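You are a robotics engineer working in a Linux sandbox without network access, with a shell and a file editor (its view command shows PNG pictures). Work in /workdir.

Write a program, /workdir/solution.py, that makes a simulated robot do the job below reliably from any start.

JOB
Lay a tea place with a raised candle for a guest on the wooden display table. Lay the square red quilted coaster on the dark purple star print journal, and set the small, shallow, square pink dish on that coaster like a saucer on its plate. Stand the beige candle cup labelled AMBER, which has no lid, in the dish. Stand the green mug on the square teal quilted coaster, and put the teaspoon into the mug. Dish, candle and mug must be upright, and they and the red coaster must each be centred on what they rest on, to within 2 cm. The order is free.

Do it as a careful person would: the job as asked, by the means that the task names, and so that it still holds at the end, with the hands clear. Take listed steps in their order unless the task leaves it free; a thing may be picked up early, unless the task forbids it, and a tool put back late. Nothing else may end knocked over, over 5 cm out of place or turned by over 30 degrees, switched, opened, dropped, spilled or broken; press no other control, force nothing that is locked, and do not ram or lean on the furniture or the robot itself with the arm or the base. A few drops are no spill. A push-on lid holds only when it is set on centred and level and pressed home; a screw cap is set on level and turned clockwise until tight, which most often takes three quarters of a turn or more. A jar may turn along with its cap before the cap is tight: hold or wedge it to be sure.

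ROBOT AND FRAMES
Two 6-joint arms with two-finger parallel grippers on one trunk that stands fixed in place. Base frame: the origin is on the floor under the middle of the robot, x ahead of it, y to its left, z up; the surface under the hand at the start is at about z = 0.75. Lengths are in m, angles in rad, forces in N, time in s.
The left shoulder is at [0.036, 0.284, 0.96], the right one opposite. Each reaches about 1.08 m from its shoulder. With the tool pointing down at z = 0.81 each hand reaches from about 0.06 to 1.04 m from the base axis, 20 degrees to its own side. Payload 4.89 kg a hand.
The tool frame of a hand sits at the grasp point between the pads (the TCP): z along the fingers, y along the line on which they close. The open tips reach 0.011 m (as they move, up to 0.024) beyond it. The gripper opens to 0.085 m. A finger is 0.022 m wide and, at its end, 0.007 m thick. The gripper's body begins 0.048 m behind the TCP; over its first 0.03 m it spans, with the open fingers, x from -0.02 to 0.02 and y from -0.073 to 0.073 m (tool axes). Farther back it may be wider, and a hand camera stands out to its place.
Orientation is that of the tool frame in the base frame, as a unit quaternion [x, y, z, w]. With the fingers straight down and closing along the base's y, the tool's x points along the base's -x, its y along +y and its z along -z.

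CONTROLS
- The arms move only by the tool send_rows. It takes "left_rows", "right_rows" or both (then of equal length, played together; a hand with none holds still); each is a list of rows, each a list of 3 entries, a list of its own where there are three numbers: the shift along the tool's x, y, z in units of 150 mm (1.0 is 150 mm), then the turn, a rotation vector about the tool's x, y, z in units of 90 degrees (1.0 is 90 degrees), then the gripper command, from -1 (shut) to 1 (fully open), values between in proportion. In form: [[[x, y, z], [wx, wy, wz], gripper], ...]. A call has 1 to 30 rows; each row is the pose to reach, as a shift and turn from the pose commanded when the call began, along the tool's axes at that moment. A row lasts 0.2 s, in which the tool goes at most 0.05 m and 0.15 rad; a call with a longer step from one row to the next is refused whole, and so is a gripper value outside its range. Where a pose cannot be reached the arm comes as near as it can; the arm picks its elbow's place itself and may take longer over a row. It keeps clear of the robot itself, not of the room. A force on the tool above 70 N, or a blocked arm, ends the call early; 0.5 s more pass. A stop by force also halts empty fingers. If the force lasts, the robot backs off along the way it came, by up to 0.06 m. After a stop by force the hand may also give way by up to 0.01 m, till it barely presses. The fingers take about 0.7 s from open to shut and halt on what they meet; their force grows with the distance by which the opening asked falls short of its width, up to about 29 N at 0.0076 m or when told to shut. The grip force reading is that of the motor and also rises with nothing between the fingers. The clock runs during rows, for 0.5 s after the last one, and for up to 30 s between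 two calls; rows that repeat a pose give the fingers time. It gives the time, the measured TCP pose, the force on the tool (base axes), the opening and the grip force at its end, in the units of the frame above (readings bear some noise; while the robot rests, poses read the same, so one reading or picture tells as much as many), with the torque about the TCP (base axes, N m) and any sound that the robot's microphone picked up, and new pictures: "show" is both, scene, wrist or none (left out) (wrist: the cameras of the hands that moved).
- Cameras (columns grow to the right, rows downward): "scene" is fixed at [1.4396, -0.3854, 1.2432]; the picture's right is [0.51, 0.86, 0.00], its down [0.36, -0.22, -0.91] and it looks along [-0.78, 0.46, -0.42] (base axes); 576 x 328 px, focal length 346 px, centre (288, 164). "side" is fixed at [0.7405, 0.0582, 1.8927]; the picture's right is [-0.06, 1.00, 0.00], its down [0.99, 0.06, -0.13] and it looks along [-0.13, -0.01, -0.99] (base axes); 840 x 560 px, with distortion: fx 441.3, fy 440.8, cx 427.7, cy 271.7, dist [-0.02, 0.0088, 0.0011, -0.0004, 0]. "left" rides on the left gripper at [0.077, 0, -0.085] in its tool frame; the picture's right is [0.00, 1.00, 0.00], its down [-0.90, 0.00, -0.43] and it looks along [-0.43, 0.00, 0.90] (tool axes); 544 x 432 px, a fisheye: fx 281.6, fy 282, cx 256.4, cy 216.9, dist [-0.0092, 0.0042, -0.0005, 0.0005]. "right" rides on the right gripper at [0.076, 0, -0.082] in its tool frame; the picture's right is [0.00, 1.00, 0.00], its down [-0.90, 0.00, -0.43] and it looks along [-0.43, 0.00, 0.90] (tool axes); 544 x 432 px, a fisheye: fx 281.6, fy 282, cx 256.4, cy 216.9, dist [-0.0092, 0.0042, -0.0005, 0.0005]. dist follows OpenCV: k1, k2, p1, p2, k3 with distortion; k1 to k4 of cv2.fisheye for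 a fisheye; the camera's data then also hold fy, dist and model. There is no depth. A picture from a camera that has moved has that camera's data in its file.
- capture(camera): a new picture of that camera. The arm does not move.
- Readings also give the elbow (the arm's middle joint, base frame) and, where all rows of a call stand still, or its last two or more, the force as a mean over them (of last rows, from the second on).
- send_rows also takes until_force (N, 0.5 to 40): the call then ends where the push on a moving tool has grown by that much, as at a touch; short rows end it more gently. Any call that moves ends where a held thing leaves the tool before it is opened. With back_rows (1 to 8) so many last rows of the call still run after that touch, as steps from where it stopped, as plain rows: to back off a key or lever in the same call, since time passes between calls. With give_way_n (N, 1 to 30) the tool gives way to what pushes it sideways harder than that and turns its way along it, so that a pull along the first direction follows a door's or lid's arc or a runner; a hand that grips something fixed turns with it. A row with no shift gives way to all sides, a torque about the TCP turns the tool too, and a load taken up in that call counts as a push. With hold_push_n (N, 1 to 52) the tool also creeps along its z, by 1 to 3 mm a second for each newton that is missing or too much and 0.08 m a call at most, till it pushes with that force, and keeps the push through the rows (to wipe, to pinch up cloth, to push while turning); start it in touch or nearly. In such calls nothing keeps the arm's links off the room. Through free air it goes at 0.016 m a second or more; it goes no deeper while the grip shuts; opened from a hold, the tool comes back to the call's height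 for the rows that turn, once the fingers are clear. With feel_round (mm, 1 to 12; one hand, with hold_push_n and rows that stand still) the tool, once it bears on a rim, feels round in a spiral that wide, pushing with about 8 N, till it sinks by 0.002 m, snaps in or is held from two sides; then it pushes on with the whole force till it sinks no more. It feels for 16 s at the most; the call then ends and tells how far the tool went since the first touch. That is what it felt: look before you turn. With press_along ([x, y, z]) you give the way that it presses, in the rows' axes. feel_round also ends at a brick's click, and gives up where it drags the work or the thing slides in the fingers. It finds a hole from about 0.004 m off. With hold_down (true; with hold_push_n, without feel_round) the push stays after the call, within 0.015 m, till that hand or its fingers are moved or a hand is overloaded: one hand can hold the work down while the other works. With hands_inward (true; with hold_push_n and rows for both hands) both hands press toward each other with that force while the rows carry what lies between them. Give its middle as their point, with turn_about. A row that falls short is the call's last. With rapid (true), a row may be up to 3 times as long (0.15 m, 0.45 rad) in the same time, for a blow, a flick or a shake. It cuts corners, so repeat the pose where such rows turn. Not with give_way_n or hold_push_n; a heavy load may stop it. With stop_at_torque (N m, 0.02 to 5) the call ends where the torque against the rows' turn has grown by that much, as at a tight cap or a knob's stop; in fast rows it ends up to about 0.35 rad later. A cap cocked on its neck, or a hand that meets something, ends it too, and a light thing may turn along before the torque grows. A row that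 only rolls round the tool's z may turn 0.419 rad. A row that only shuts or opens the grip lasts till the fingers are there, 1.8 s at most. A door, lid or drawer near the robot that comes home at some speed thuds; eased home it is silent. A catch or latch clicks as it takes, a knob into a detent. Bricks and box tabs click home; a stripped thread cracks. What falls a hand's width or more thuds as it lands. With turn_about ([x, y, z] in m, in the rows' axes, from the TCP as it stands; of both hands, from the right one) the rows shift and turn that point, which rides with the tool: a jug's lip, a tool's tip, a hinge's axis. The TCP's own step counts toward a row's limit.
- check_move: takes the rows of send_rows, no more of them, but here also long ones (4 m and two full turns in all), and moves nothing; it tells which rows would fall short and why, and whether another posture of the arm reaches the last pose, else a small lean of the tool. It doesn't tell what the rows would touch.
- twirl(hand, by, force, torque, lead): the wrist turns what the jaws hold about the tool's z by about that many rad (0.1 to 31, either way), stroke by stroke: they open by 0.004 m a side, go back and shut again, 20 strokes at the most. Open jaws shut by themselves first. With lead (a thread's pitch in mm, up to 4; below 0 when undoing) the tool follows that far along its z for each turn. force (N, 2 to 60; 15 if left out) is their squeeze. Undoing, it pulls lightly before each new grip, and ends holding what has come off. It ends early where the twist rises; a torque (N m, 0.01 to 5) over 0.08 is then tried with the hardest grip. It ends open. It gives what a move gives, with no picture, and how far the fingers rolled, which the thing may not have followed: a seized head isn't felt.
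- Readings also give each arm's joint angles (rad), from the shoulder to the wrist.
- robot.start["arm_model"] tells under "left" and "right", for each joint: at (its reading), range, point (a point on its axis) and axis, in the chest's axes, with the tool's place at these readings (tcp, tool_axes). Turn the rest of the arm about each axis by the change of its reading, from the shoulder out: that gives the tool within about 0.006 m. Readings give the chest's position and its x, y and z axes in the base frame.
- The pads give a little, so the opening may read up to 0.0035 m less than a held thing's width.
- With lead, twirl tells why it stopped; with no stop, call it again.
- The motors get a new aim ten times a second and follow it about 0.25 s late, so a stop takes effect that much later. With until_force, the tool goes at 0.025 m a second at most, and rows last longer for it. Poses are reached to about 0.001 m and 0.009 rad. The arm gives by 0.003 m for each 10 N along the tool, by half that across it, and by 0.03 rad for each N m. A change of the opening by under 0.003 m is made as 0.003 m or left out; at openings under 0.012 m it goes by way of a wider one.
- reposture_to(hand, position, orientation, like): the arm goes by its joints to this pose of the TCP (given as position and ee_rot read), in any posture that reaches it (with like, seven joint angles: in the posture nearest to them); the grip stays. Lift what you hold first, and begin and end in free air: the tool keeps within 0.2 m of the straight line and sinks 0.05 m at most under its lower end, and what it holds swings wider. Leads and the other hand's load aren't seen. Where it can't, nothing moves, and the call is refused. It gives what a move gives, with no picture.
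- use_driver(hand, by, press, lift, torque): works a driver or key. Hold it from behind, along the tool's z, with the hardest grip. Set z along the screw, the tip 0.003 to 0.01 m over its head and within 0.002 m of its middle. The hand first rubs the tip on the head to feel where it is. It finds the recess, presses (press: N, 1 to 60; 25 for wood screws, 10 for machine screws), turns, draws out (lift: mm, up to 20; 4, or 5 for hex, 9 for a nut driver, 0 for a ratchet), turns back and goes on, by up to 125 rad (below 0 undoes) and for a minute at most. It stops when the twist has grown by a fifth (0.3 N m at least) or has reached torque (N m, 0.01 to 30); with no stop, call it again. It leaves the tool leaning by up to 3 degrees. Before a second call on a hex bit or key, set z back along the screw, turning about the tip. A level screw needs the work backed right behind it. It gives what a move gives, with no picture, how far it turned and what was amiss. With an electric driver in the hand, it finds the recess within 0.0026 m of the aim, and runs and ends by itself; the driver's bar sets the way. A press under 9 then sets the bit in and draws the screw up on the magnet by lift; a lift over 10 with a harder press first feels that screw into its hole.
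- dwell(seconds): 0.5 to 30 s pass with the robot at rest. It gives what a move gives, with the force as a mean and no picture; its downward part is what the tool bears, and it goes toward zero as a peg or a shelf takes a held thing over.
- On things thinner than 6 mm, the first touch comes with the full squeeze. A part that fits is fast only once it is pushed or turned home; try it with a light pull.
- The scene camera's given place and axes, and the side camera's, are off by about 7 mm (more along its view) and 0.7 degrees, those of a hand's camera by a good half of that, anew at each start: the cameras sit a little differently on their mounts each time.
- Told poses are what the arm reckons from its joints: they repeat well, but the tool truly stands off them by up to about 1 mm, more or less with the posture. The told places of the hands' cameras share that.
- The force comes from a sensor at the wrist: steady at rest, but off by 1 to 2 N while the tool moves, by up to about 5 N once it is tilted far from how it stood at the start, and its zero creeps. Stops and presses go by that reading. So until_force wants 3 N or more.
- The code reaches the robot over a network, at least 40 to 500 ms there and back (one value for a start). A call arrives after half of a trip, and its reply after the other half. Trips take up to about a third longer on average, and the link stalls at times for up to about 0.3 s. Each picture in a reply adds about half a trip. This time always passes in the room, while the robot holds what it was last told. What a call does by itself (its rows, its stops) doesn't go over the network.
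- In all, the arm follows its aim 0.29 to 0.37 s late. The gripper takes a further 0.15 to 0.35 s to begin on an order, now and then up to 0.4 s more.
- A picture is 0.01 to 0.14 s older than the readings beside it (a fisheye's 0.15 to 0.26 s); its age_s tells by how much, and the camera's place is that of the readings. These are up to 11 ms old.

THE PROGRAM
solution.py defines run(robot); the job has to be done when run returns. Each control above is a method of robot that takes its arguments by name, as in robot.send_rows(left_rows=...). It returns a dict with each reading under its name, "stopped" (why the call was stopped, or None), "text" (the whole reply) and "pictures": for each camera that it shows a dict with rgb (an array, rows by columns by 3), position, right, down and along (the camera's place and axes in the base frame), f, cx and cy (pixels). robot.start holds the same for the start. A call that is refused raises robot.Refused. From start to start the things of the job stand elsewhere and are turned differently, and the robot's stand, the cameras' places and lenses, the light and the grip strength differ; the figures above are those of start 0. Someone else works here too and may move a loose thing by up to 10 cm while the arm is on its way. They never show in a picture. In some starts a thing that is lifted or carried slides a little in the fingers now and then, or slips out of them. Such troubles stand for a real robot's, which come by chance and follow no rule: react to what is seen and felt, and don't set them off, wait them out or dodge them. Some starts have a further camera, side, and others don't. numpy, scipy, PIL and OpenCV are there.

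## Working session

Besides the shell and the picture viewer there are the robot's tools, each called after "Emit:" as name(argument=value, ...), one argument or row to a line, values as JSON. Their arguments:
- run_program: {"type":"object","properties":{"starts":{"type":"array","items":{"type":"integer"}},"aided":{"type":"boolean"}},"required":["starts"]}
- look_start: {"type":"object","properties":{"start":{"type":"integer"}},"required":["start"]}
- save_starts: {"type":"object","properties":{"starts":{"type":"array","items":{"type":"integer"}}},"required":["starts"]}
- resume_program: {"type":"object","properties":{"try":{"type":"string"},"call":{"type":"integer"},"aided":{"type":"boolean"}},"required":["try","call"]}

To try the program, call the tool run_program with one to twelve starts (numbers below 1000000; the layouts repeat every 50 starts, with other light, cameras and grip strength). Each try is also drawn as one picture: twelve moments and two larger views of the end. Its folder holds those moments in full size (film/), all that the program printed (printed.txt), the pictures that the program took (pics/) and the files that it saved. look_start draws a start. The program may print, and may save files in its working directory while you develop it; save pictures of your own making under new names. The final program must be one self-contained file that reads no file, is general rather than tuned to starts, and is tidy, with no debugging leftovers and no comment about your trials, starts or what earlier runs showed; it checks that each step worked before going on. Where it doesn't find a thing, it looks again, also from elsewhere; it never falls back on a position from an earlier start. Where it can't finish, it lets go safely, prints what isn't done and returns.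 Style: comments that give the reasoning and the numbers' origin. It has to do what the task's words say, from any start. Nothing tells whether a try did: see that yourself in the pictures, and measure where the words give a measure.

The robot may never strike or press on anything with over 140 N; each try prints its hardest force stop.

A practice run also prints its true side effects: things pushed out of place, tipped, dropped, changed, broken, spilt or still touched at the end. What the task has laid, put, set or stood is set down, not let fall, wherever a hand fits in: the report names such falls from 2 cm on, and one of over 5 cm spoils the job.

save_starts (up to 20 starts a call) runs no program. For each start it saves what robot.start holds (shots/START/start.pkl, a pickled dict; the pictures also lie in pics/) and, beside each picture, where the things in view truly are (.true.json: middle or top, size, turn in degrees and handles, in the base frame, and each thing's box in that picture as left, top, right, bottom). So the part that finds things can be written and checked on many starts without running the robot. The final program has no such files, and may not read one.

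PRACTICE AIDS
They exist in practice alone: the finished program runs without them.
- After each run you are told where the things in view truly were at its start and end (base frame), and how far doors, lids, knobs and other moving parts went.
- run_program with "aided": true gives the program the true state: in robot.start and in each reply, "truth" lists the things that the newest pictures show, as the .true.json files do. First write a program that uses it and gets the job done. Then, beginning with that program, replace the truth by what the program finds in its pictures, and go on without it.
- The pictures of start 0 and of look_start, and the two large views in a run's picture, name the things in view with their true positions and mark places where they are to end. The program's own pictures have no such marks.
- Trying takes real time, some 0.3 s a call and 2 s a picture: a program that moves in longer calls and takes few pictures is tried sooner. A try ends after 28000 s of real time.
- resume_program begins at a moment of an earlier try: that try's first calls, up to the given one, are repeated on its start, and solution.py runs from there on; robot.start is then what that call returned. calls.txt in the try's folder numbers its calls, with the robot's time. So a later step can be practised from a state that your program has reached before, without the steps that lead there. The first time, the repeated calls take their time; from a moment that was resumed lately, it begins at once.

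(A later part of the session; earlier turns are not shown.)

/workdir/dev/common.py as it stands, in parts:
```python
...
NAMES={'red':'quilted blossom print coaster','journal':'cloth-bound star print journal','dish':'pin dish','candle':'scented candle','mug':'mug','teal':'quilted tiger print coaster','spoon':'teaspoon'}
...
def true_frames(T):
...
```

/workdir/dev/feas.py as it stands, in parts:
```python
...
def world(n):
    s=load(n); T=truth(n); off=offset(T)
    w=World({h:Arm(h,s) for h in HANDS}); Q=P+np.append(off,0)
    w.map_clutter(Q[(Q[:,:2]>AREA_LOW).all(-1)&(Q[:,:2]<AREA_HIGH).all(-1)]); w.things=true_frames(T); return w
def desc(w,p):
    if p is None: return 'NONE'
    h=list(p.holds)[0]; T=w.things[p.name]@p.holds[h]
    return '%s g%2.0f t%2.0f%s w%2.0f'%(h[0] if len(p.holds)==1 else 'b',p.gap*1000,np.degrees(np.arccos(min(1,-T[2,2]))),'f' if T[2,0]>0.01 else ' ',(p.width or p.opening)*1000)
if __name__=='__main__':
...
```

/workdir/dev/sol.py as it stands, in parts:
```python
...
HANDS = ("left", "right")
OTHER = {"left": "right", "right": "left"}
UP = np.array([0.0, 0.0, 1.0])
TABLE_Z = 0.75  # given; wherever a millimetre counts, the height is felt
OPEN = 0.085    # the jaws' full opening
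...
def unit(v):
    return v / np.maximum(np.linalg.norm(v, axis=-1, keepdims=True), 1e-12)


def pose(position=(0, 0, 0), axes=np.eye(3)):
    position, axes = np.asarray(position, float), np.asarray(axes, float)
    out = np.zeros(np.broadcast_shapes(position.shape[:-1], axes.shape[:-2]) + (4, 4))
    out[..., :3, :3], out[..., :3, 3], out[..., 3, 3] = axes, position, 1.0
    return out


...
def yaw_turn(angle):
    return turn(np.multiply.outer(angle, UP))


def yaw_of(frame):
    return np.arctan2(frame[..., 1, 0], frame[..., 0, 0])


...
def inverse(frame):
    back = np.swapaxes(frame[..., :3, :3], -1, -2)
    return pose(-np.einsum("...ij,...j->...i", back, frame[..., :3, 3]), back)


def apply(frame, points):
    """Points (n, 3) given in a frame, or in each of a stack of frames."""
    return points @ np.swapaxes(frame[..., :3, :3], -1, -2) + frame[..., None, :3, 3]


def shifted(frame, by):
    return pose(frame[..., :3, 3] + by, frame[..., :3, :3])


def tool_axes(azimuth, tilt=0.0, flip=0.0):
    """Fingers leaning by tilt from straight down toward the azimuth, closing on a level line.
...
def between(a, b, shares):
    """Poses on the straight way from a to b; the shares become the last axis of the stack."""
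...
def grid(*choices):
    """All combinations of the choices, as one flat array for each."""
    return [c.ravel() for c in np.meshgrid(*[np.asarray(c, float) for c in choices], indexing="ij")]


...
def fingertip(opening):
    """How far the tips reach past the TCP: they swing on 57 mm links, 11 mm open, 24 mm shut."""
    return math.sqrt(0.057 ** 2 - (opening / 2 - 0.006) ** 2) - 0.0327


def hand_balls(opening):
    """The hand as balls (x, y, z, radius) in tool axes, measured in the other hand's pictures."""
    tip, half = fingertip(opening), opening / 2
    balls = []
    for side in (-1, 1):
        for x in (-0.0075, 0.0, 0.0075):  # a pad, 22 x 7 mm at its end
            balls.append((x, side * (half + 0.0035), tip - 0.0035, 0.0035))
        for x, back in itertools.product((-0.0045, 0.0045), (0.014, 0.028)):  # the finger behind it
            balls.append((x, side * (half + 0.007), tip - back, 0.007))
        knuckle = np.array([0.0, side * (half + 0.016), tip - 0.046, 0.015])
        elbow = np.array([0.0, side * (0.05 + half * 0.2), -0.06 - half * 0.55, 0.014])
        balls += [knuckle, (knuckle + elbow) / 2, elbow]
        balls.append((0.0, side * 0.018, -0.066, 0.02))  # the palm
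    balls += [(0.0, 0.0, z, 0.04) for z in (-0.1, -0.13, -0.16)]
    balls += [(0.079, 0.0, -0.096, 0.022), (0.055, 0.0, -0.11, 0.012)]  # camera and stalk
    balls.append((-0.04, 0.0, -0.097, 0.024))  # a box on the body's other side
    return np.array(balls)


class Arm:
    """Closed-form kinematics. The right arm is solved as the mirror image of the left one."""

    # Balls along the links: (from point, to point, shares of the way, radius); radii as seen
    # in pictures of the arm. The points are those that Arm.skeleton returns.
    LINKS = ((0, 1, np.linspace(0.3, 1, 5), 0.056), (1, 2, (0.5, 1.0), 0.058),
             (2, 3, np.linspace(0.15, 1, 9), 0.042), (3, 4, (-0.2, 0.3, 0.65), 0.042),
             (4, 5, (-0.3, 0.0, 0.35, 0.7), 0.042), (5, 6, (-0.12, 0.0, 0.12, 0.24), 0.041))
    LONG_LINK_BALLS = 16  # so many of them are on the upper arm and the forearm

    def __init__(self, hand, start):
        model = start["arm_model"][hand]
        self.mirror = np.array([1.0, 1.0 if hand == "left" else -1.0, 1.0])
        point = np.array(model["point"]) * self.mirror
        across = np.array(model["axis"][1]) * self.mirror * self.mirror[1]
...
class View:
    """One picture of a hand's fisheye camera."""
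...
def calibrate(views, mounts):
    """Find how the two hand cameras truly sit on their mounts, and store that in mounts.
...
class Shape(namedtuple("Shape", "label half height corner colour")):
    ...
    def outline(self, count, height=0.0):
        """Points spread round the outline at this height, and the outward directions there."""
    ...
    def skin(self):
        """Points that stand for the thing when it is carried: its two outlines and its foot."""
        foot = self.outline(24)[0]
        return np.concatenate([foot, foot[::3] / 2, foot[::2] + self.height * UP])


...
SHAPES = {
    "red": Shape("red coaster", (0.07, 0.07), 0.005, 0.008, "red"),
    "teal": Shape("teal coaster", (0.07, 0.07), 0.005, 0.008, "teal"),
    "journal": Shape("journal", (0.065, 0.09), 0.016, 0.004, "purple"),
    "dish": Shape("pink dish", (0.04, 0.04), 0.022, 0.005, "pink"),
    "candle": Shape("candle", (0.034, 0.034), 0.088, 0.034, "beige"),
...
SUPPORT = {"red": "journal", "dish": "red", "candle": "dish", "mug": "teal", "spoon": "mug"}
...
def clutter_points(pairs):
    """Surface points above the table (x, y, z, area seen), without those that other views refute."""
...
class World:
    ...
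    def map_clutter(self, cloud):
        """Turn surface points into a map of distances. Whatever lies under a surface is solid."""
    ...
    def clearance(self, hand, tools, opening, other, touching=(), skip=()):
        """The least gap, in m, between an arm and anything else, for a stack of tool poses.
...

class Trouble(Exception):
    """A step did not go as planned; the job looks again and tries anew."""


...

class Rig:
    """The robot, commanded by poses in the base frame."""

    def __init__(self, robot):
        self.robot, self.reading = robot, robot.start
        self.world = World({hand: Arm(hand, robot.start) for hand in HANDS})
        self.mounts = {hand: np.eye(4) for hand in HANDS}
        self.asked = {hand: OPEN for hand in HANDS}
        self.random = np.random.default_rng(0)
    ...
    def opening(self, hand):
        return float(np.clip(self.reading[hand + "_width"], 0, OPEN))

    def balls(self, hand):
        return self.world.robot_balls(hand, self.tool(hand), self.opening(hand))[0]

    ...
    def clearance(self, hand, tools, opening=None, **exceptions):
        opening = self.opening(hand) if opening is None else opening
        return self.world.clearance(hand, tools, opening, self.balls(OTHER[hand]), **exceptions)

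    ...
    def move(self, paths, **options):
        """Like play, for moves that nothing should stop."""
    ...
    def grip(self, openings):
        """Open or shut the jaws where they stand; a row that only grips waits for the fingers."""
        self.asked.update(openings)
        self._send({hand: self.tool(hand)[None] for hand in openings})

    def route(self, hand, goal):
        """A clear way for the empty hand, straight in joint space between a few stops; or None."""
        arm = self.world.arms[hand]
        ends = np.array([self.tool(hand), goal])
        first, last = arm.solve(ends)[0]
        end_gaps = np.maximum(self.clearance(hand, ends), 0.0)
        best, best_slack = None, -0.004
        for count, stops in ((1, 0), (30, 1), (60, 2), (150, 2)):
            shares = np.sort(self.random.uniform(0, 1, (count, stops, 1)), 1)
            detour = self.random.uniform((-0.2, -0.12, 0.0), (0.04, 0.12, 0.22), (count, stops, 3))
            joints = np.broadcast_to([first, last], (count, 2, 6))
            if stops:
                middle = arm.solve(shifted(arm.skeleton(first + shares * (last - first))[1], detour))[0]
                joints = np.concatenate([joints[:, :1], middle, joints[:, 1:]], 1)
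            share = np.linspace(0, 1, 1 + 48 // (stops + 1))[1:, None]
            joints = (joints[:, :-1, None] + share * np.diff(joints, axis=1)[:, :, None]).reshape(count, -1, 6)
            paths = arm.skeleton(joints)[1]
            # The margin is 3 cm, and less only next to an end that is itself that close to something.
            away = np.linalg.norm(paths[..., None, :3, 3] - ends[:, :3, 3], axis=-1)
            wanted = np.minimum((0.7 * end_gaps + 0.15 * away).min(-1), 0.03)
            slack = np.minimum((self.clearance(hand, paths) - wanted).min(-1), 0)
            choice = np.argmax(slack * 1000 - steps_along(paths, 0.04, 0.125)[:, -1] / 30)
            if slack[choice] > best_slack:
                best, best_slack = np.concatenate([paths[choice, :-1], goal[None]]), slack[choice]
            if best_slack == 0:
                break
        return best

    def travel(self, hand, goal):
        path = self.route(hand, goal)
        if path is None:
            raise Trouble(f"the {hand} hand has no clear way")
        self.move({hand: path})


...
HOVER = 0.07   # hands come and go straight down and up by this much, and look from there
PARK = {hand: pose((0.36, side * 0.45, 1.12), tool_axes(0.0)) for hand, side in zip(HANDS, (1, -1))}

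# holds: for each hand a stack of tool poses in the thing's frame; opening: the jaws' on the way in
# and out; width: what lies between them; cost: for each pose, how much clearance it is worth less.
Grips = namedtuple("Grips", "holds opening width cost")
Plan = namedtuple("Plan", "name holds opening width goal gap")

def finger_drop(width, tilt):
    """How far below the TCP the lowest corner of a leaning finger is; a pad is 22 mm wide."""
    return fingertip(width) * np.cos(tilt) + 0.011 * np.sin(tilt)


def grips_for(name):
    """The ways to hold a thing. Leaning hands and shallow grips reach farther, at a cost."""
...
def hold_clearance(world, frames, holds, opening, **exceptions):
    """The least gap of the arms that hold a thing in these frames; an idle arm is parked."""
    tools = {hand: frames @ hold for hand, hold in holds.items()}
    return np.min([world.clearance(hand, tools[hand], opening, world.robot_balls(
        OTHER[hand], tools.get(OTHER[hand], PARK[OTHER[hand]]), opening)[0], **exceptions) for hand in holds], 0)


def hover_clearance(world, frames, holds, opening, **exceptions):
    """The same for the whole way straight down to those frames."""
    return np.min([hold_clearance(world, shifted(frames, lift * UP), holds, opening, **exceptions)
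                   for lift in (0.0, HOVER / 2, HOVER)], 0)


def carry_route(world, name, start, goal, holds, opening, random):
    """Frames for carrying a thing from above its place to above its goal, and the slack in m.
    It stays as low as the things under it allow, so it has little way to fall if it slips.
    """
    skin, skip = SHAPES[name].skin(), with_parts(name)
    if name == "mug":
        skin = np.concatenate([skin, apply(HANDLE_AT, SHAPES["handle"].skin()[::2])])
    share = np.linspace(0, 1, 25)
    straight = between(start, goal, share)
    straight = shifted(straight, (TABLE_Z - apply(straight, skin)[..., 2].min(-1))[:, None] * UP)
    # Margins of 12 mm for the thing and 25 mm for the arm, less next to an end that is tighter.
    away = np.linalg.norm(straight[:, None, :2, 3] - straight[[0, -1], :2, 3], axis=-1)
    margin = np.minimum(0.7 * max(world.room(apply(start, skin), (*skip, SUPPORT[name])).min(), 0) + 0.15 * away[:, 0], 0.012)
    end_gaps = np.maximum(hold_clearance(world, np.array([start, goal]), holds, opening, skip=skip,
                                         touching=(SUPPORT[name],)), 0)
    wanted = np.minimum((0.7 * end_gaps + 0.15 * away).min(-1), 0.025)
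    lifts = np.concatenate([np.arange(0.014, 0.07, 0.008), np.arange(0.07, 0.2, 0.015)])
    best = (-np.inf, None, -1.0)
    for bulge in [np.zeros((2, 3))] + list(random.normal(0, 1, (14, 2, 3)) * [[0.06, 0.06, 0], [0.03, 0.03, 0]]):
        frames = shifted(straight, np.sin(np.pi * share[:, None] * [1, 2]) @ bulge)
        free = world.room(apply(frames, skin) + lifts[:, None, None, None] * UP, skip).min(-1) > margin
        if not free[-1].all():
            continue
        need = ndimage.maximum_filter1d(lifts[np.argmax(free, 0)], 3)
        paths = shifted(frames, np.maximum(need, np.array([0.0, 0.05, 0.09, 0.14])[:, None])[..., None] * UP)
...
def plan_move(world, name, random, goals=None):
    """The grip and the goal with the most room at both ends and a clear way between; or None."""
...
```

View /workdir/view/a.png

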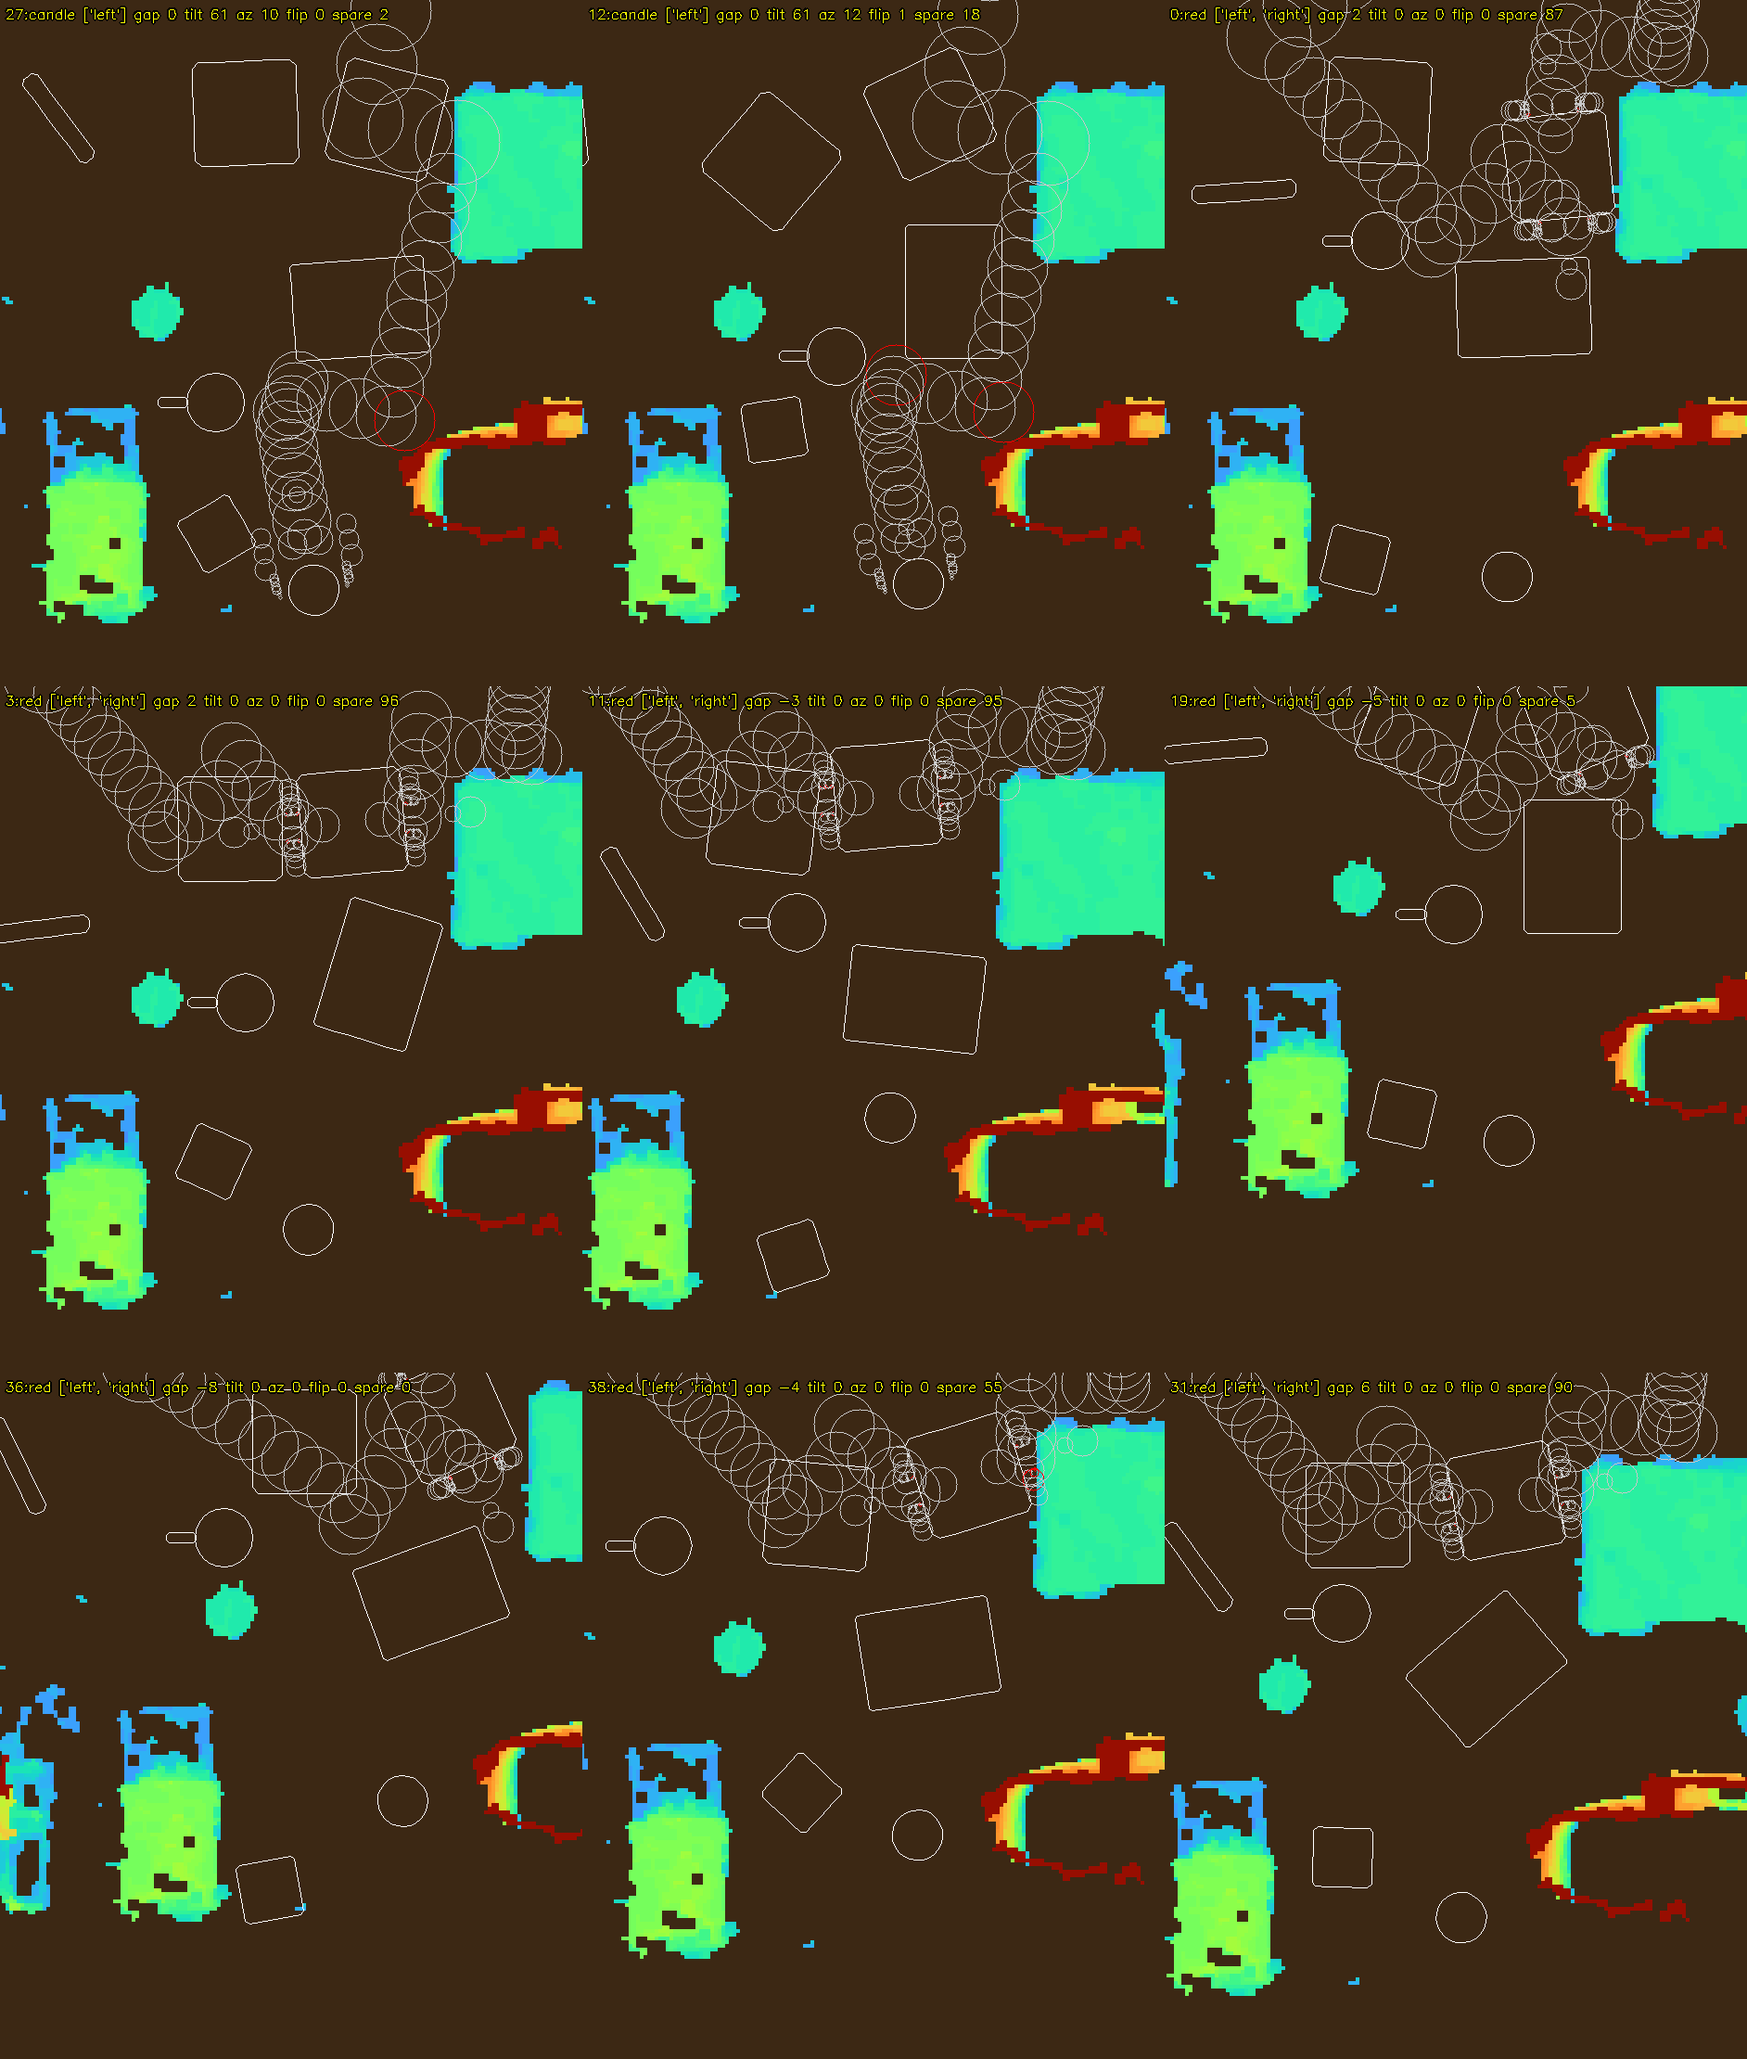

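```bash
cd /workdir; cat dev/xlib.py | head -70; cat runs/004_start14/solution.py; cat runs/004_start14/printed.txt | cut -c1-260 | head -30
```

```text
import numpy as np, cv2, pickle, math
from scipy.spatial.transform import Rotation as Rot
def down(yaw=0.0):
    return Rot.from_euler('z',yaw).as_matrix()@np.diag([-1.,1,-1])
def rv(v): return Rot.from_rotvec(v).as_matrix()
class X:
    def __init__(s,robot):
        s.r=robot; s.last=robot.start; s.n=0
        s.g={h:min(1,robot.start[h+'_width']/0.0425-1) for h in('left','right')}
    def pose(s,h):
        return np.array(s.last[h+'_position']),Rot.from_quat(s.last[h+'_ee_rot']).as_matrix()
    def rows(s,h,p,R,g,n,k0,k1,start):
        p0,R0=start; pc,Rc=s.pose(h)
        w=Rot.from_matrix(R@R0.T).as_rotvec()
        out=[]
        for k in range(k0,k1):
            t=(k+1)/n
            pk=p0+t*(p-p0); Rk=rv(w*t)@R0
            out.append([(Rc.T@(pk-pc)/0.15).tolist(),(Rot.from_matrix(Rc.T@Rk).as_rotvec()/(np.pi/2)).tolist(),g])
        return out
    def go(s,targets,step=0.035,astep=0.12,hold=0,pr=True,**kw):
        n=1; st={}
        T={}
        for h,(p,R) in targets.items():
            st[h]=s.pose(h)
            p=st[h][0] if p is None else np.array(p,float); R=st[h][1] if R is None else R
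            T[h]=(p,R)
            n=max(n,math.ceil(np.linalg.norm(p-st[h][0])/step),math.ceil(Rot.from_matrix(R@st[h][1].T).magnitude()/astep))
        k=0
        while k<n:
            k1=min(n,k+(30-hold)); a={}
            for h,(p,R) in T.items():
                a[h+'_rows']=s.rows(h,p,R,s.g[h],n,k,k1,st[h])
                if k1==n: a[h+'_rows']+=[a[h+'_rows'][-1]]*hold
            s.last=s.r.send_rows(**a,**kw); k=k1
            if s.last['stopped']: break
        if pr:
            for h in T: s.rep(h,T[h][0])
        return s.last
    def mv(s,h,p=None,R=None,**kw): return s.go({h:(p,R)},**kw)
    def rel(s,h,d,**kw): return s.mv(h,s.pose(h)[0]+np.array(d),**kw)
    def rep(s,h,p=None):
        L=s.last
        print('t%.1f'%L['time'],h,L[h+'_position'],'err',None if p is None else np.round((np.array(L[h+'_position'])-p)*1000,1),'F',L[h+'_force'],'T',L[h+'_torque'],'w',L[h+'_width'],L[h+'_grip_force'],L['stopped'])
    def grip(s,h,w,n=1,**kw):
        s.g[h]=float(np.clip(w/0.0425-1,-1,1))
        s.last=s.r.send_rows(**{h+'_rows':[[[0,0,0],[0,0,0],s.g[h]]]*n},**kw); s.rep(h)
    def cap(s,c,name=None):
        r=s.r.capture(camera=c)
        if name: pickle.dump(r,open(name+'.pkl','wb'))
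        return r
    def truth(s,r=None):
        r=r or s.last
        return {t['name']:t for t in r['truth']}
import sys,os
sys.path.insert(0,'/workdir/dev')
from xlib import *
def run(robot):
    x=X(robot); T=x.truth()
    c=np.array(T['quilted blossom print coaster']['centre']); yaw=np.radians(T['quilted blossom print coaster']['yaw'])
    j=np.array(T['cloth-bound star print journal']['centre'])
    yaw=(yaw+np.pi/4)%(np.pi/2)-np.pi/4
    def pair(c,yaw,half,z):
        u=np.array([-np.sin(yaw),np.cos(yaw),0]); c=np.array([c[0],c[1],z])
        return {'left':(c+u*half,down(yaw-np.pi/2)),'right':(c-u*half,down(yaw+np.pi/2))}
    x.grip('left',0.06); x.grip('right',0.06)
    x.go(pair(c,yaw,0.12,0.95))
    x.go(pair(c,yaw,0.089,0.80),hold=2)
    x.go(pair(c,yaw,0.089,0.78),hold=2)
    for k in ['left','right','scene','side']: x.cap(k)
    z={}
    for h in ['left','right']:
        x.rel(h,[0,0,-0.02],until_force=4,step=0.002); z[h]=x.pose(h)[0][2]
        x.rel(h,[0,0,0.001],hold=1)
    P=pair(c,yaw,0.082,0)
    for h in P: P[h][0][2]=z[h]+0.001
    x.go(P)
    for k in ['left','right']: x.cap(k)
    x.go({h:(None,None) for h in P},hold=8,hold_push_n=6,hands_inward=True); print(x.last['text'])
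    x.go({h:(x.pose(h)[0]+[0,0,0.03],None) for h in P},step=0.005,hold=2,hold_push_n=6,hands_inward=True); print(x.last['text'])
    for k in ['left','right','scene']: r=x.cap(k)
    print(x.truth(r).get('quilted blossom print coaster'))
    d=j-c; d[2]=0
    x.go({h:(x.pose(h)[0]+d,None) for h in P},step=0.01,hold=2,hold_push_n=6,hands_inward=True); print(x.last['text'])
    for k in ['left','right','scene']: r=x.cap(k)
    print(x.truth(r).get('quilted blossom print coaster'))
    x.go({h:(x.pose(h)[0]+[0,0,-0.013],None) for h in P},step=0.003,hold=2,hold_push_n=6,hands_inward=True)
    P=pair(j,yaw,0.092,x.pose('left')[0][2]); x.go(P)
    P=pair(j,yaw,0.092,0.9); x.go(P)
    for k in ['left','right','scene']: r=x.cap(k)
    print(x.truth(r).get('quilted blossom print coaster'))
t1.3 left [0.6413, 0.2866, 1.0603] err None F [0.1, 0.1, -0.1] T [-0.02, 0.02, 0.01] w 0.0604 0.1 None
t2.7 right [0.628, -0.3099, 1.0889] err None F [-0.2, 0.1, 0.1] T [-0.02, -0.04, 0.0] w 0.06 0.0 None
t6.2 left [0.4819, 0.3227, 0.95] err [-0.6  0.2  0. ] F [0.2, 0.1, -0.1] T [-0.02, 0.04, 0.0] w 0.0604 0.0 None
t6.2 right [0.4615, 0.0839, 0.9497] err [-0.   0.4 -0.3] F [0.6, -0.4, 0.3] T [0.07, 0.08, 0.01] w 0.06 0.0 None
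t8.4 left [0.48, 0.292, 0.7996] err [ 0.2  0.3 -0.4] F [-0.1, 0.0, 0.3] T [0.0, -0.02, -0.01] w 0.0604 0.1 None
t8.4 right [0.4639, 0.1146, 0.8005] err [-0.3  0.3  0.5] F [0.6, -0.6, -0.3] T [0.08, 0.09, 0.0] w 0.0604 0.1 None
t9.7 left [0.4796, 0.2918, 0.7802] err [-0.2  0.1  0.2] F [0.0, 0.1, -0.4] T [-0.03, 0.0, 0.0] w 0.0604 0.0 None
t9.7 right [0.4646, 0.1148, 0.7795] err [ 0.4  0.5 -0.5] F [0.7, -0.3, -0.2] T [0.04, 0.11, 0.0] w 0.06 0.0 None
t12.8 left [0.4796, 0.2921, 0.7691] err [0.  0.3 8.9] F [0.3, 0.3, 0.5] T [-0.06, 0.05, 0.01] w 0.0604 0.1 stopped in row 9 (left hand): the force on the tool changed by as much as was asked; the commanded pose now lies on the row's line, as far along as the t
t14.0 left [0.4798, 0.2919, 0.77] err [ 0.2 -0.2 -0.1] F [0.5, 0.6, -0.3] T [-0.1, 0.09, 0.0] w 0.0604 0.1 None
t16.4 right [0.4651, 0.115, 0.769] err [0.5 0.3 9.4] F [0.9, -0.2, -0.2] T [0.02, 0.14, 0.01] w 0.0604 0.1 stopped in row 9 (right hand): the force on the tool changed by as much as was asked; the commanded pose now lies on the row's line, as far along as the 
t17.5 right [0.4649, 0.115, 0.77] err [-0.2  0.   0. ] F [0.3, -0.2, -0.2] T [0.02, 0.05, 0.02] w 0.0604 0.0 None
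t18.5 left [0.4789, 0.285, 0.7699] err [-0.2  0.3 -0.2] F [0.3, 0.4, 0.2] T [-0.06, 0.05, 0.0] w 0.0604 0.0 None
t18.5 right [0.4643, 0.1209, 0.7699] err [-0.6 -0.4 -0.1] F [0.2, -0.1, -0.2] T [0.03, 0.04, 0.0] w 0.0604 0.1 None
t21.4 left [0.4793, 0.2832, 0.7702] err [ 0.4 -1.8  0.3] F [1.4, 6.1, -0.3] T [0.03, 0.08, 0.0] w 0.0604 0.0 None
t21.4 right [0.465, 0.1221, 0.7698] err [ 0.7  1.2 -0.1] F [-0.8, -5.5, 1.1] T [0.01, 0.08, 0.05] w 0.0604 0.3 None
time: 21.4
left_position: [0.4793, 0.2832, 0.7702]
left_ee_rot: [0.737, 0.676, 0.001, 0.001]
left_force: [1.4, 6.1, -0.3]
left_mean force: [1.07, 5.36, -0.36]
left_torque: [0.03, 0.08, 0.0]
left_width: 0.0604
left_grip_force: 0.0
left_joint angles: [0.007, 0.339, 0.0, 2.33, 2.669, 1.571, -1.649]
left_elbow: [0.2008, 0.4119, 1.361]
right_position: [0.465, 0.1221, 0.7698]
right_ee_rot: [-0.676, 0.737, -0.002, -0.003]
right_force: [-0.8, -5.5, 1.1]
right_mean force: [-0.55, -5.02, 0.95]
```

```bash
cd /workdir/src; python3 - <<'E'
s=open('a_geom.py').read()
s=s.replace("(3, 4, (-0.2, 0.3, 0.65), 0.042)","(3, 4, (-0.15, 0.3, 0.65), 0.04)")
open('a_geom.py','w').write(s)
s=open('e_rig.py').read()
s=s.replace("end_gaps = np.maximum(self.clearance(hand, ends), 0.0)","end_gaps = self.clearance(hand, ends)")
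s=s.replace("""            # The margin is 3 cm, and less only next to an end that is itself that close to something.
            away = np.linalg.norm(paths[..., None, :3, 3] - ends[:, :3, 3], axis=-1)
            wanted = np.minimum((0.7 * end_gaps + 0.15 * away).min(-1), 0.03)
            slack = np.minimum((self.clearance(hand, paths) - wanted).min(-1), 0)
""","""            slack = np.minimum((self.clearance(hand, paths) - margins(paths, ends, end_gaps, 0.03)).min(-1), 0)
""")
s=s.replace('''class Rig:''','''def margins(path, ends, end_gaps, full):
    """The gap wanted along a path: the full margin, and less next to an end that is tighter."""
    away = np.linalg.norm(path[..., None, :3, 3] - ends[:, :3, 3], axis=-1)
    return np.minimum((np.maximum(end_gaps - 0.3 * np.abs(end_gaps), -0.03) + 0.15 * away).min(-1), full)


class Rig:''')
s+='''
    def park(self, hand):
        if np.abs(self.tool(hand) - PARK[hand]).max() > 0.02:
            self.travel(hand, PARK[hand])

    def viewpoint(self, hand, target, azimuth, distance=0.32):
        """A free pose from which a hand sees the target, from about that side; or None."""
        off, tilt, scale = grid(np.radians([0, -20, 20, -45, 45, -80, 80, -120, 120, 180]),
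                                np.radians([0, 15, 30, 45]), (0.85, 1.0, 1.2, 1.45))
        axes = tool_axes(azimuth + off, tilt)
        # The picture is free of fingers 17 degrees from the tool's z, toward their side.
        sight = axes @ (-math.sin(0.3), 0, math.cos(0.3)) * distance * scale[:, None]
        tools = pose(target - sight - axes @ CAMERA_AT, axes)
        gap = np.minimum(*[self.clearance(hand, tools @ pose((0, side * STEREO_STEP / 2, 0))) for side in (-1, 1)])
        line = target - unit(sight)[:, None] * np.arange(0.1, 0.26, 0.03)[:, None]
        free = self.world.room(line).min(-1)
        score = np.minimum(gap, 0.05) + np.minimum(free, 0.02) - 0.012 * np.abs(off) - 0.006 * tilt - 0.03 * np.abs(scale - 1)
        score[gap < 0.015] = -1
        return tools[np.argmax(score)] if score.max() > -1 else None
'''
s=s.replace('''class Trouble(Exception):''','''PARK = {hand: pose((0.36, side * 0.45, 1.12), tool_axes(0.0)) for hand, side in zip(HANDS, (1, -1))}
CAMERA_AT = (0.077, 0.0, -0.085)  # in the tool's frame
STEREO_STEP = 0.06


class Trouble(Exception):''')
open('e_rig.py','w').write(s)
s=open('f_plan.py').read()
s=s.replace('''PARK = {hand: pose((0.36, side * 0.45, 1.12), tool_axes(0.0)) for hand, side in zip(HANDS, (1, -1))}\n''','')
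a=s.index("    # Margins of 12 mm"); b=s.index("    lifts = np.conc")
s=s[:a]+'''    # Margins of 12 mm for the thing and 25 mm for the arms.
    margin = margins(straight, straight[:1], max(world.room(apply(start, skin), (*skip, SUPPORT[name])).min(), 0), 0.012)
    wanted = margins(straight, straight[[0, -1]], hold_clearance(
        world, np.array([start, goal]), holds, opening, skip=skip, touching=(SUPPORT[name],)), 0.025)
'''+s[b:]
s+='''

def plan_slide(world):
    """A short slide that gives the hands more room beside the red coaster; or None.

    It never goes toward the robot, where the table's edge is.
    """
    start = world.things["red"]
    x, y, yaw = grid((0, 0.02, 0.04), np.arange(-0.075, 0.08, 0.015), np.radians(np.arange(-40, 41, 10)))
    goals = pose(start[:3, 3] + np.stack([x, y, 0 * x], -1), yaw_turn(yaw) @ start[:3, :3])
    rim = world.room(apply(between(start, goals, np.linspace(0, 1, 7)), SHAPES["red"].outline(40, 0.003)[0]), ("red",))
    free = rim.min((-1, -2)) >= min(rim[0, 0].min(), 0.01) - 0.002
    goals, effort = goals[free], (0.05 * np.hypot(x, y) + 0.004 * np.abs(yaw))[free]
    room = np.max([hover_clearance(world, goals[:, None], grips.holds, grips.opening, skip=("red",)) - grips.cost
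                   for grips in grips_for("red")], (0, 2))
    best = np.argmax(np.minimum(room, 0.018) - effort)
    if effort[best] < 1e-6:
        return None
    # Both fingertips press on its top, well apart, so that it turns with them.
    holds = pose((fingertip(0.07) + SHAPES["red"].height) * UP, tool_axes(np.radians(np.arange(0, 360, 30.0))))
    way = between(start, goals[best], np.linspace(0, 1, 5))[:, None]
    gaps = {hand: hover_clearance(world, way, {hand: holds}, 0.07, skip=("red",)).min(0) for hand in HANDS}
    hand = max(HANDS, key=lambda h: gaps[h].max())
    if gaps[hand].max() < 0:
        return None
    return Plan("red", {hand: holds[np.argmax(gaps[hand])]}, 0.07, None, goals[best], room[best])
'''
open('f_plan.py','w').write(s)
E
cat > g_job.py <<'E'


# ---------------------------------------------------------------- the job

class Job(Rig):
    """The steps of the job. Each one looks, acts, checks, and raises Trouble if that fails."""

    # Where the survey looks from near by, as (hand, x, y, toward which side in degrees): the middle
    # of the table from four sides, which pins down the cameras' mounts, and then its far half.
    STATIONS = (("left", 0.53, 0.08, -90), ("left", 0.5, 0.14, 95), ("left", 0.86, 0.04, -25),
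                ("right", 0.53, 0.02, 100), ("right", 0.5, 0.0, -70), ("right", 0.9, 0.06, 20))

    def __init__(self, robot):
        super().__init__(robot)
        self.things = self.world.things

    # ---- looking

    def stereo(self, tools):
        """Pairs of views from either side of these poses; the hands stand at the first already."""
        first = [self.view(hand) for hand in tools]
        self.move({hand: tool @ pose((0, STEREO_STEP / 2, 0)) for hand, tool in tools.items()}, settle=3)
        return [(view, self.view(view.hand)) for view in first]

    def survey(self):
        """Calibrate the cameras, find the things and map what else stands on the table."""
        aside, pairs = pose((0, -STEREO_STEP / 2, 0)), []
        # Nothing is known of the table yet, so the first looks are from where the hands start:
        # one straight down and one ahead, at what is tall.
        for place, azimuth, tilt in (((0.45, 0.28, 1.1), 0, 0), ((0.5, 0.3, 1.19), -10, 55)):
            tools = {hand: pose(np.multiply(place, (1, side, 1)), tool_axes(math.radians(side * azimuth), math.radians(tilt)))
                     for hand, side in zip(HANDS, (1, -1))}
            self.move({hand: tool @ aside for hand, tool in tools.items()}, settle=3)
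            pairs += self.stereo(tools)
        self.world.map_clutter(clutter_points(pairs))
        self.move(PARK)
        for hand, x, y, azimuth in self.STATIONS:
            self.park(OTHER[hand])
            tool = self.viewpoint(hand, np.array([x, y, TABLE_Z]), math.radians(azimuth), 0.34)
            path = None if tool is None else self.route(hand, tool @ aside)
            if path is not None:
                self.move({hand: path}, settle=3)
                pairs += self.stereo({hand: tool})
        views = [view for pair in pairs for view in pair]
        calibrate(views, self.mounts)
        self.find_all(views)
        self.world.map_clutter(clutter_points(pairs))

    # ---- handling

    def tools(self, plan, frame, lift=0.0):
        return {hand: shifted(frame @ hold, lift * UP) for hand, hold in plan.holds.items()}

    def rise(self, hands, by, **options):
        self.move({hand: shifted(self.tool(hand), by * UP) for hand in hands}, **options)

    def lower(self, tools, beyond=0.0):
        """Go down gently to these poses, or beyond. Returns how far above them a touch came, or None."""
        touched = self.play({hand: shifted(tool, -beyond * UP) for hand, tool in tools.items()},
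                            speed=0.01, until_force=4)
        height = np.mean([self.tool(hand)[2, 3] - tool[2, 3] for hand, tool in tools.items()])
        self.log('lower', touched and touched[:100], round(height * 1000, 1))
        return height if touched else None

    def approach(self, plan):
        """Bring the hands over the thing and look again. False if it no longer lies as planned."""
        frame = self.things[plan.name]
        for hand in HANDS:
            if hand not in plan.holds or len(plan.holds) == 2:
                self.park(hand)
        self.grip({hand: plan.opening for hand in plan.holds})
        for hand, tool in self.tools(plan, frame, HOVER).items():
            self.travel(hand, tool)
        self.look(plan.holds, plan.name)
        return plan.name in self.things and np.abs(apply(self.things[plan.name] - frame, SHAPES[plan.name].skin())).max() < 0.008

    def pick(self, plan):
        """Take a thing with one hand. Returns the plan with the hold as it turned out."""
        frame, (hand,) = self.things[plan.name], plan.holds
        tool = self.tools(plan, frame)[hand]
        tips = tool[2, 3] - finger_drop(plan.opening, math.acos(min(1.0, -tool[2, 2])))
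        above = frame[2, 3] + SHAPES[plan.name].height + 0.008 - tips
        self.move({hand: shifted(tool, above * UP)}, speed=0.1)
        # The spoon's handle is so low that the table is felt first.
        touch = self.lower({hand: tool}, beyond=0.005 if plan.name == "spoon" else 0.0)
        if touch is not None:
            if touch > 0.003:
                raise Trouble("a finger met something on its way down")
            self.rise([hand], 0.0015, speed=0.02)
        self.grip({hand: 0.0})
        self.check_hold(plan)
        return plan._replace(holds={hand: inverse(frame) @ self.tool(hand)})

    def clamp(self, plan):
        """Take the red coaster between both hands."""
        frame = self.things["red"]

        def spread(by, lift):
            return {hand: tool @ pose((by, 0, 0)) for hand, tool in self.tools(plan, frame, lift).items()}

        play = float(np.clip(plan.gap / 2, 0.003, 0.007))
        self.move(spread(play, 0.012), speed=0.1)
        touch = self.lower(spread(play, -0.001), beyond=0.004)
        if touch is None or touch > 0.003:
            raise Trouble("the fingers did not come down on the table beside the coaster")
        self.move(spread(play, touch), speed=0.02, settle=1)
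        self.move(spread(0.0005, touch), speed=0.02)
        self.play({hand: self.tool(hand) for hand in HANDS}, settle=8, **CLAMP)
        self.check_hold(plan)
        middle = np.mean([self.tool(hand)[:3, 3] for hand in HANDS], 0)
        frame = self.things["red"] = pose((*middle[:2], frame[2, 3] + touch), frame[:3, :3])
        return plan._replace(holds={hand: inverse(frame) @ self.tool(hand) for hand in HANDS})

    def check_hold(self, plan):
        if len(plan.holds) == 2:  # the coaster's 0.14 m and half of a finger's 0.022 m on each side
            off = np.linalg.norm(self.tool("left")[:3, 3] - self.tool("right")[:3, 3]) - 0.162
        else:
            off = self.opening(*plan.holds) - plan.width
        self.log('hold', plan.name, round(off * 1000, 1))
        if not -min(0.005, 0.7 * (plan.width or 1)) < off < 0.005:
            raise Trouble(f"the {SHAPES[plan.name].label} is not held as it should be")

    def held_frame(self, plan):
        hand = next(iter(plan.holds))
        return self.tool(hand) @ inverse(plan.holds[hand])

    def carry(self, plan):
        """Carry the held thing to just above its goal."""
        start = self.held_frame(plan)
        frames, slack = carry_route(self.world, plan.name, start, plan.goal, plan.holds, plan.opening, self.random)
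        self.log('carry slack', round(slack * 1000), 'height', None if frames is None else (frames[:, 2, 3].max() - TABLE_Z).round(3))
        if slack < -0.008:
            raise Trouble(f"no clear way for the {SHAPES[plan.name].label}")
        options = CLAMP if len(plan.holds) == 2 else {}
        for some, speed in ((frames[:1], 0.03), (frames[1:], 0.05 if options else 0.1)):
            self.move(self.tools(plan, some), speed=speed, **options)
            self.things[plan.name] = self.held_frame(plan)
            self.check_hold(plan)

    def set_down(self, plan):
        """Lower the held thing until it rests, let go and rise."""
        if len(plan.holds) == 2:
            self.move(self.tools(plan, plan.goal), speed=0.015, **CLAMP)
            self.move({hand: self.tool(hand) @ pose((0.008, 0, 0)) for hand in HANDS}, speed=0.02)
        else:
            above = self.held_frame(plan)[2, 3] - plan.goal[2, 3]
            self.move(self.tools(plan, plan.goal, above), speed=0.05)
            touch = self.lower(self.tools(plan, plan.goal), beyond=0.008)
            self.check_hold(plan)
            if touch is None or touch > 0.012:
                raise Trouble(f"the {SHAPES[plan.name].label} did not come to rest where it should")
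            self.grip({hand: plan.opening for hand in plan.holds})
        self.things[plan.name] = plan.goal
        self.rise(plan.holds, HOVER, speed=0.08)

    def slide(self, plan):
        """Draw the red coaster along the table under two fingertips."""
        start = self.things["red"]
        self.move(self.tools(plan, start, 0.008), speed=0.1)
        touch = self.lower(self.tools(plan, start), beyond=0.004)
        if touch is None or touch > 0.004:
            raise Trouble("the fingers did not come down on the coaster")
        self.play({hand: self.tool(hand) for hand in plan.holds}, settle=4, hold_push_n=5)
        self.move(self.tools(plan, between(start, plan.goal, np.linspace(0.25, 1, 4)), touch), speed=0.025, hold_push_n=5)
        self.things["red"] = plan.goal
        self.rise(plan.holds, HOVER, speed=0.08)
        self.look(plan.holds, "red")

    def put(self, name):
        """Move one thing to where it belongs."""
        plan = plan_move(self.world, name, self.random)
        if name == "red" and (plan is None or plan.gap < 0.01):
            slide = plan_slide(self.world)
            if slide is not None:
                self.log('slide', (slide.goal - self.things["red"])[:2, 3].round(3), round(slide.gap * 1000))
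                if not self.approach(slide):
                    raise Trouble("it has been moved")
                self.slide(slide)
                plan = plan_move(self.world, name, self.random)
        if plan is None:
            raise Trouble(f"no room to handle the {SHAPES[name].label}")
        self.log('plan', plan)
        if not self.approach(plan):
            raise Trouble(f"the {SHAPES[name].label} has been moved")
        plan = self.clamp(plan) if name == "red" else self.pick(plan)
        self.carry(plan)
        self.before_set(plan)
        self.set_down(plan)
        self.look(plan.holds, name)
E
sed -i 's/^HOVER = 0.07 .*/&\nCLAMP = dict(hold_push_n=6, hands_inward=True)  # ample for a coaster that weighs under 1 N/' f_plan.py
cd ../dev; python3 build.py
cat > aided.py <<'E'
import sys,pickle,time,traceback
from common import true_frames,NAMES
from sol import *
class Aided(Job):
    def __init__(s,robot):
        super().__init__(robot); s.rec=[]; s.T={}; s.f=open('log.txt','w'); s.tag='survey'; s.n=0
        s.upd(robot.start)
    def upd(s,r):
        for t in r.get('truth',[]):
            if t['name'] in NAMES.values(): s.T[t['name']]=t
    def log(s,*a):
        if a[0]=='plan':
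            p=a[1]; h=list(p.holds)[0]; T=s.things[p.name]@p.holds[h]
            a=('PLAN',p.name,'%s g%2.0f t%2.0f%s w%2.0f'%(list(p.holds),p.gap*1000,np.degrees(np.arccos(min(1,-T[2,2]))),'f' if T[2,0]>0.01 else ' ',(p.width or p.opening)*1000))
        print('%.0f'%s.reading['time'],*a,file=s.f,flush=True)
    def view(s,h):
        links = s.balls(h)[len(hand_balls(OPEN)):][:Arm.LONG_LINK_BALLS]
        r=s.robot.capture(camera=h); s.upd(r)
        a=(h, r["pictures"][h], s.tool(h), s.opening(h), np.concatenate([links, s.balls(OTHER[h])]))
        s.rec.append(dict(tag=s.tag,args=a,truth=dict(s.T),seen=[t['name'] for t in r.get('truth',[])],things=dict(s.things)))
        return View(*a,s.mounts)
    def find_all(s,views): s.things.update(true_frames(s.T))
    def look(s,hands,name):
        s.tag='look '+name
        for h in hands: s.view(h)
        new=true_frames(s.T)
        for k,f in new.items():
            if k in s.things:
                d=(f-s.things[k])[:3,3]
                if np.abs(d).max()>0.0025 or k==name: s.log('  seen',k,'off',(d*1000).round(1),'tilt',s.T[NAMES[k]].get('tilt'))
            s.things[k]=f
    def before_set(s,plan):
        s.tag='held '+plan.name
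        for h in plan.holds: s.view(h)
        f=true_frames(s.T)[plan.name]; s.log('  in hand off',((f-s.held_frame(plan))[:3,3]*1000).round(1),'tilt',s.T[NAMES[plan.name]].get('tilt'))
def run(robot,order=('red','mug','dish','candle','spoon')):
    j=Aided(robot)
    try:
        j.survey()
        for name in order:
            for k in range(2):
                try: j.put(name); break
                except Trouble as e:
                    print(name,'TROUBLE',e); j.log(name,'TROUBLE',e,j.reading['stopped'])
                    if 'moved' not in str(e): return
        for h in HANDS: j.park(h)
    except Exception: traceback.print_exc()
    finally: pickle.dump(dict(start=robot.start,rec=j.rec,mounts=j.mounts),open('rec.pkl','wb'))
E
cat > ../solution.py <<'E'
import sys
sys.path.insert(0,'/workdir/dev')
from aided import run
E
python3 - <<'E'
from feas import *
for n in (0,3,11,19,31,36,38):
    w=world(n); t=time.time(); p=plan_slide(w); 
    if p is None: print(n,None); continue
    print(n,(p.goal-w.things['red'])[:2,3].round(3),np.degrees(yaw_of(p.goal)-yaw_of(w.things['red'])).round(),p.gap,list(p.holds),time.time()-t); w.things['red']=p.goal; print('   ',desc(w,plan_move(w,'red',np.random.default_rng(0))))
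E
```

```text
0 [0. 0.] -10.0 0.018763800705745588 ['left'] 0.6972386837005615
    b g23 t 0  w30
3 [0.    0.015] -10.0 0.0170940198554207 ['left'] 0.15619277954101562
    b g16 t 0  w60
11 [0. 0.] -20.0 0.02399999999999971 ['left'] 0.3222501277923584
    b g24 t 0  w60
19 [ 0.    -0.015] -20.0 0.017940531843301064 ['left'] 0.16821074485778809
    b g18 t 0  w60
31 [ 0.    -0.015] 0.0 0.01792641043663025 ['left'] 0.22831940650939941
    b g18 t 0  w60
36 [ 0.    -0.015] -20.0 0.017878739681577372 ['left'] 0.23868632316589355
    b g18 t 0  w60
38 [0. 0.] -20.0 0.024000000000001055 ['left'] 0.20863962173461914
    b g24 t 0  w60
```

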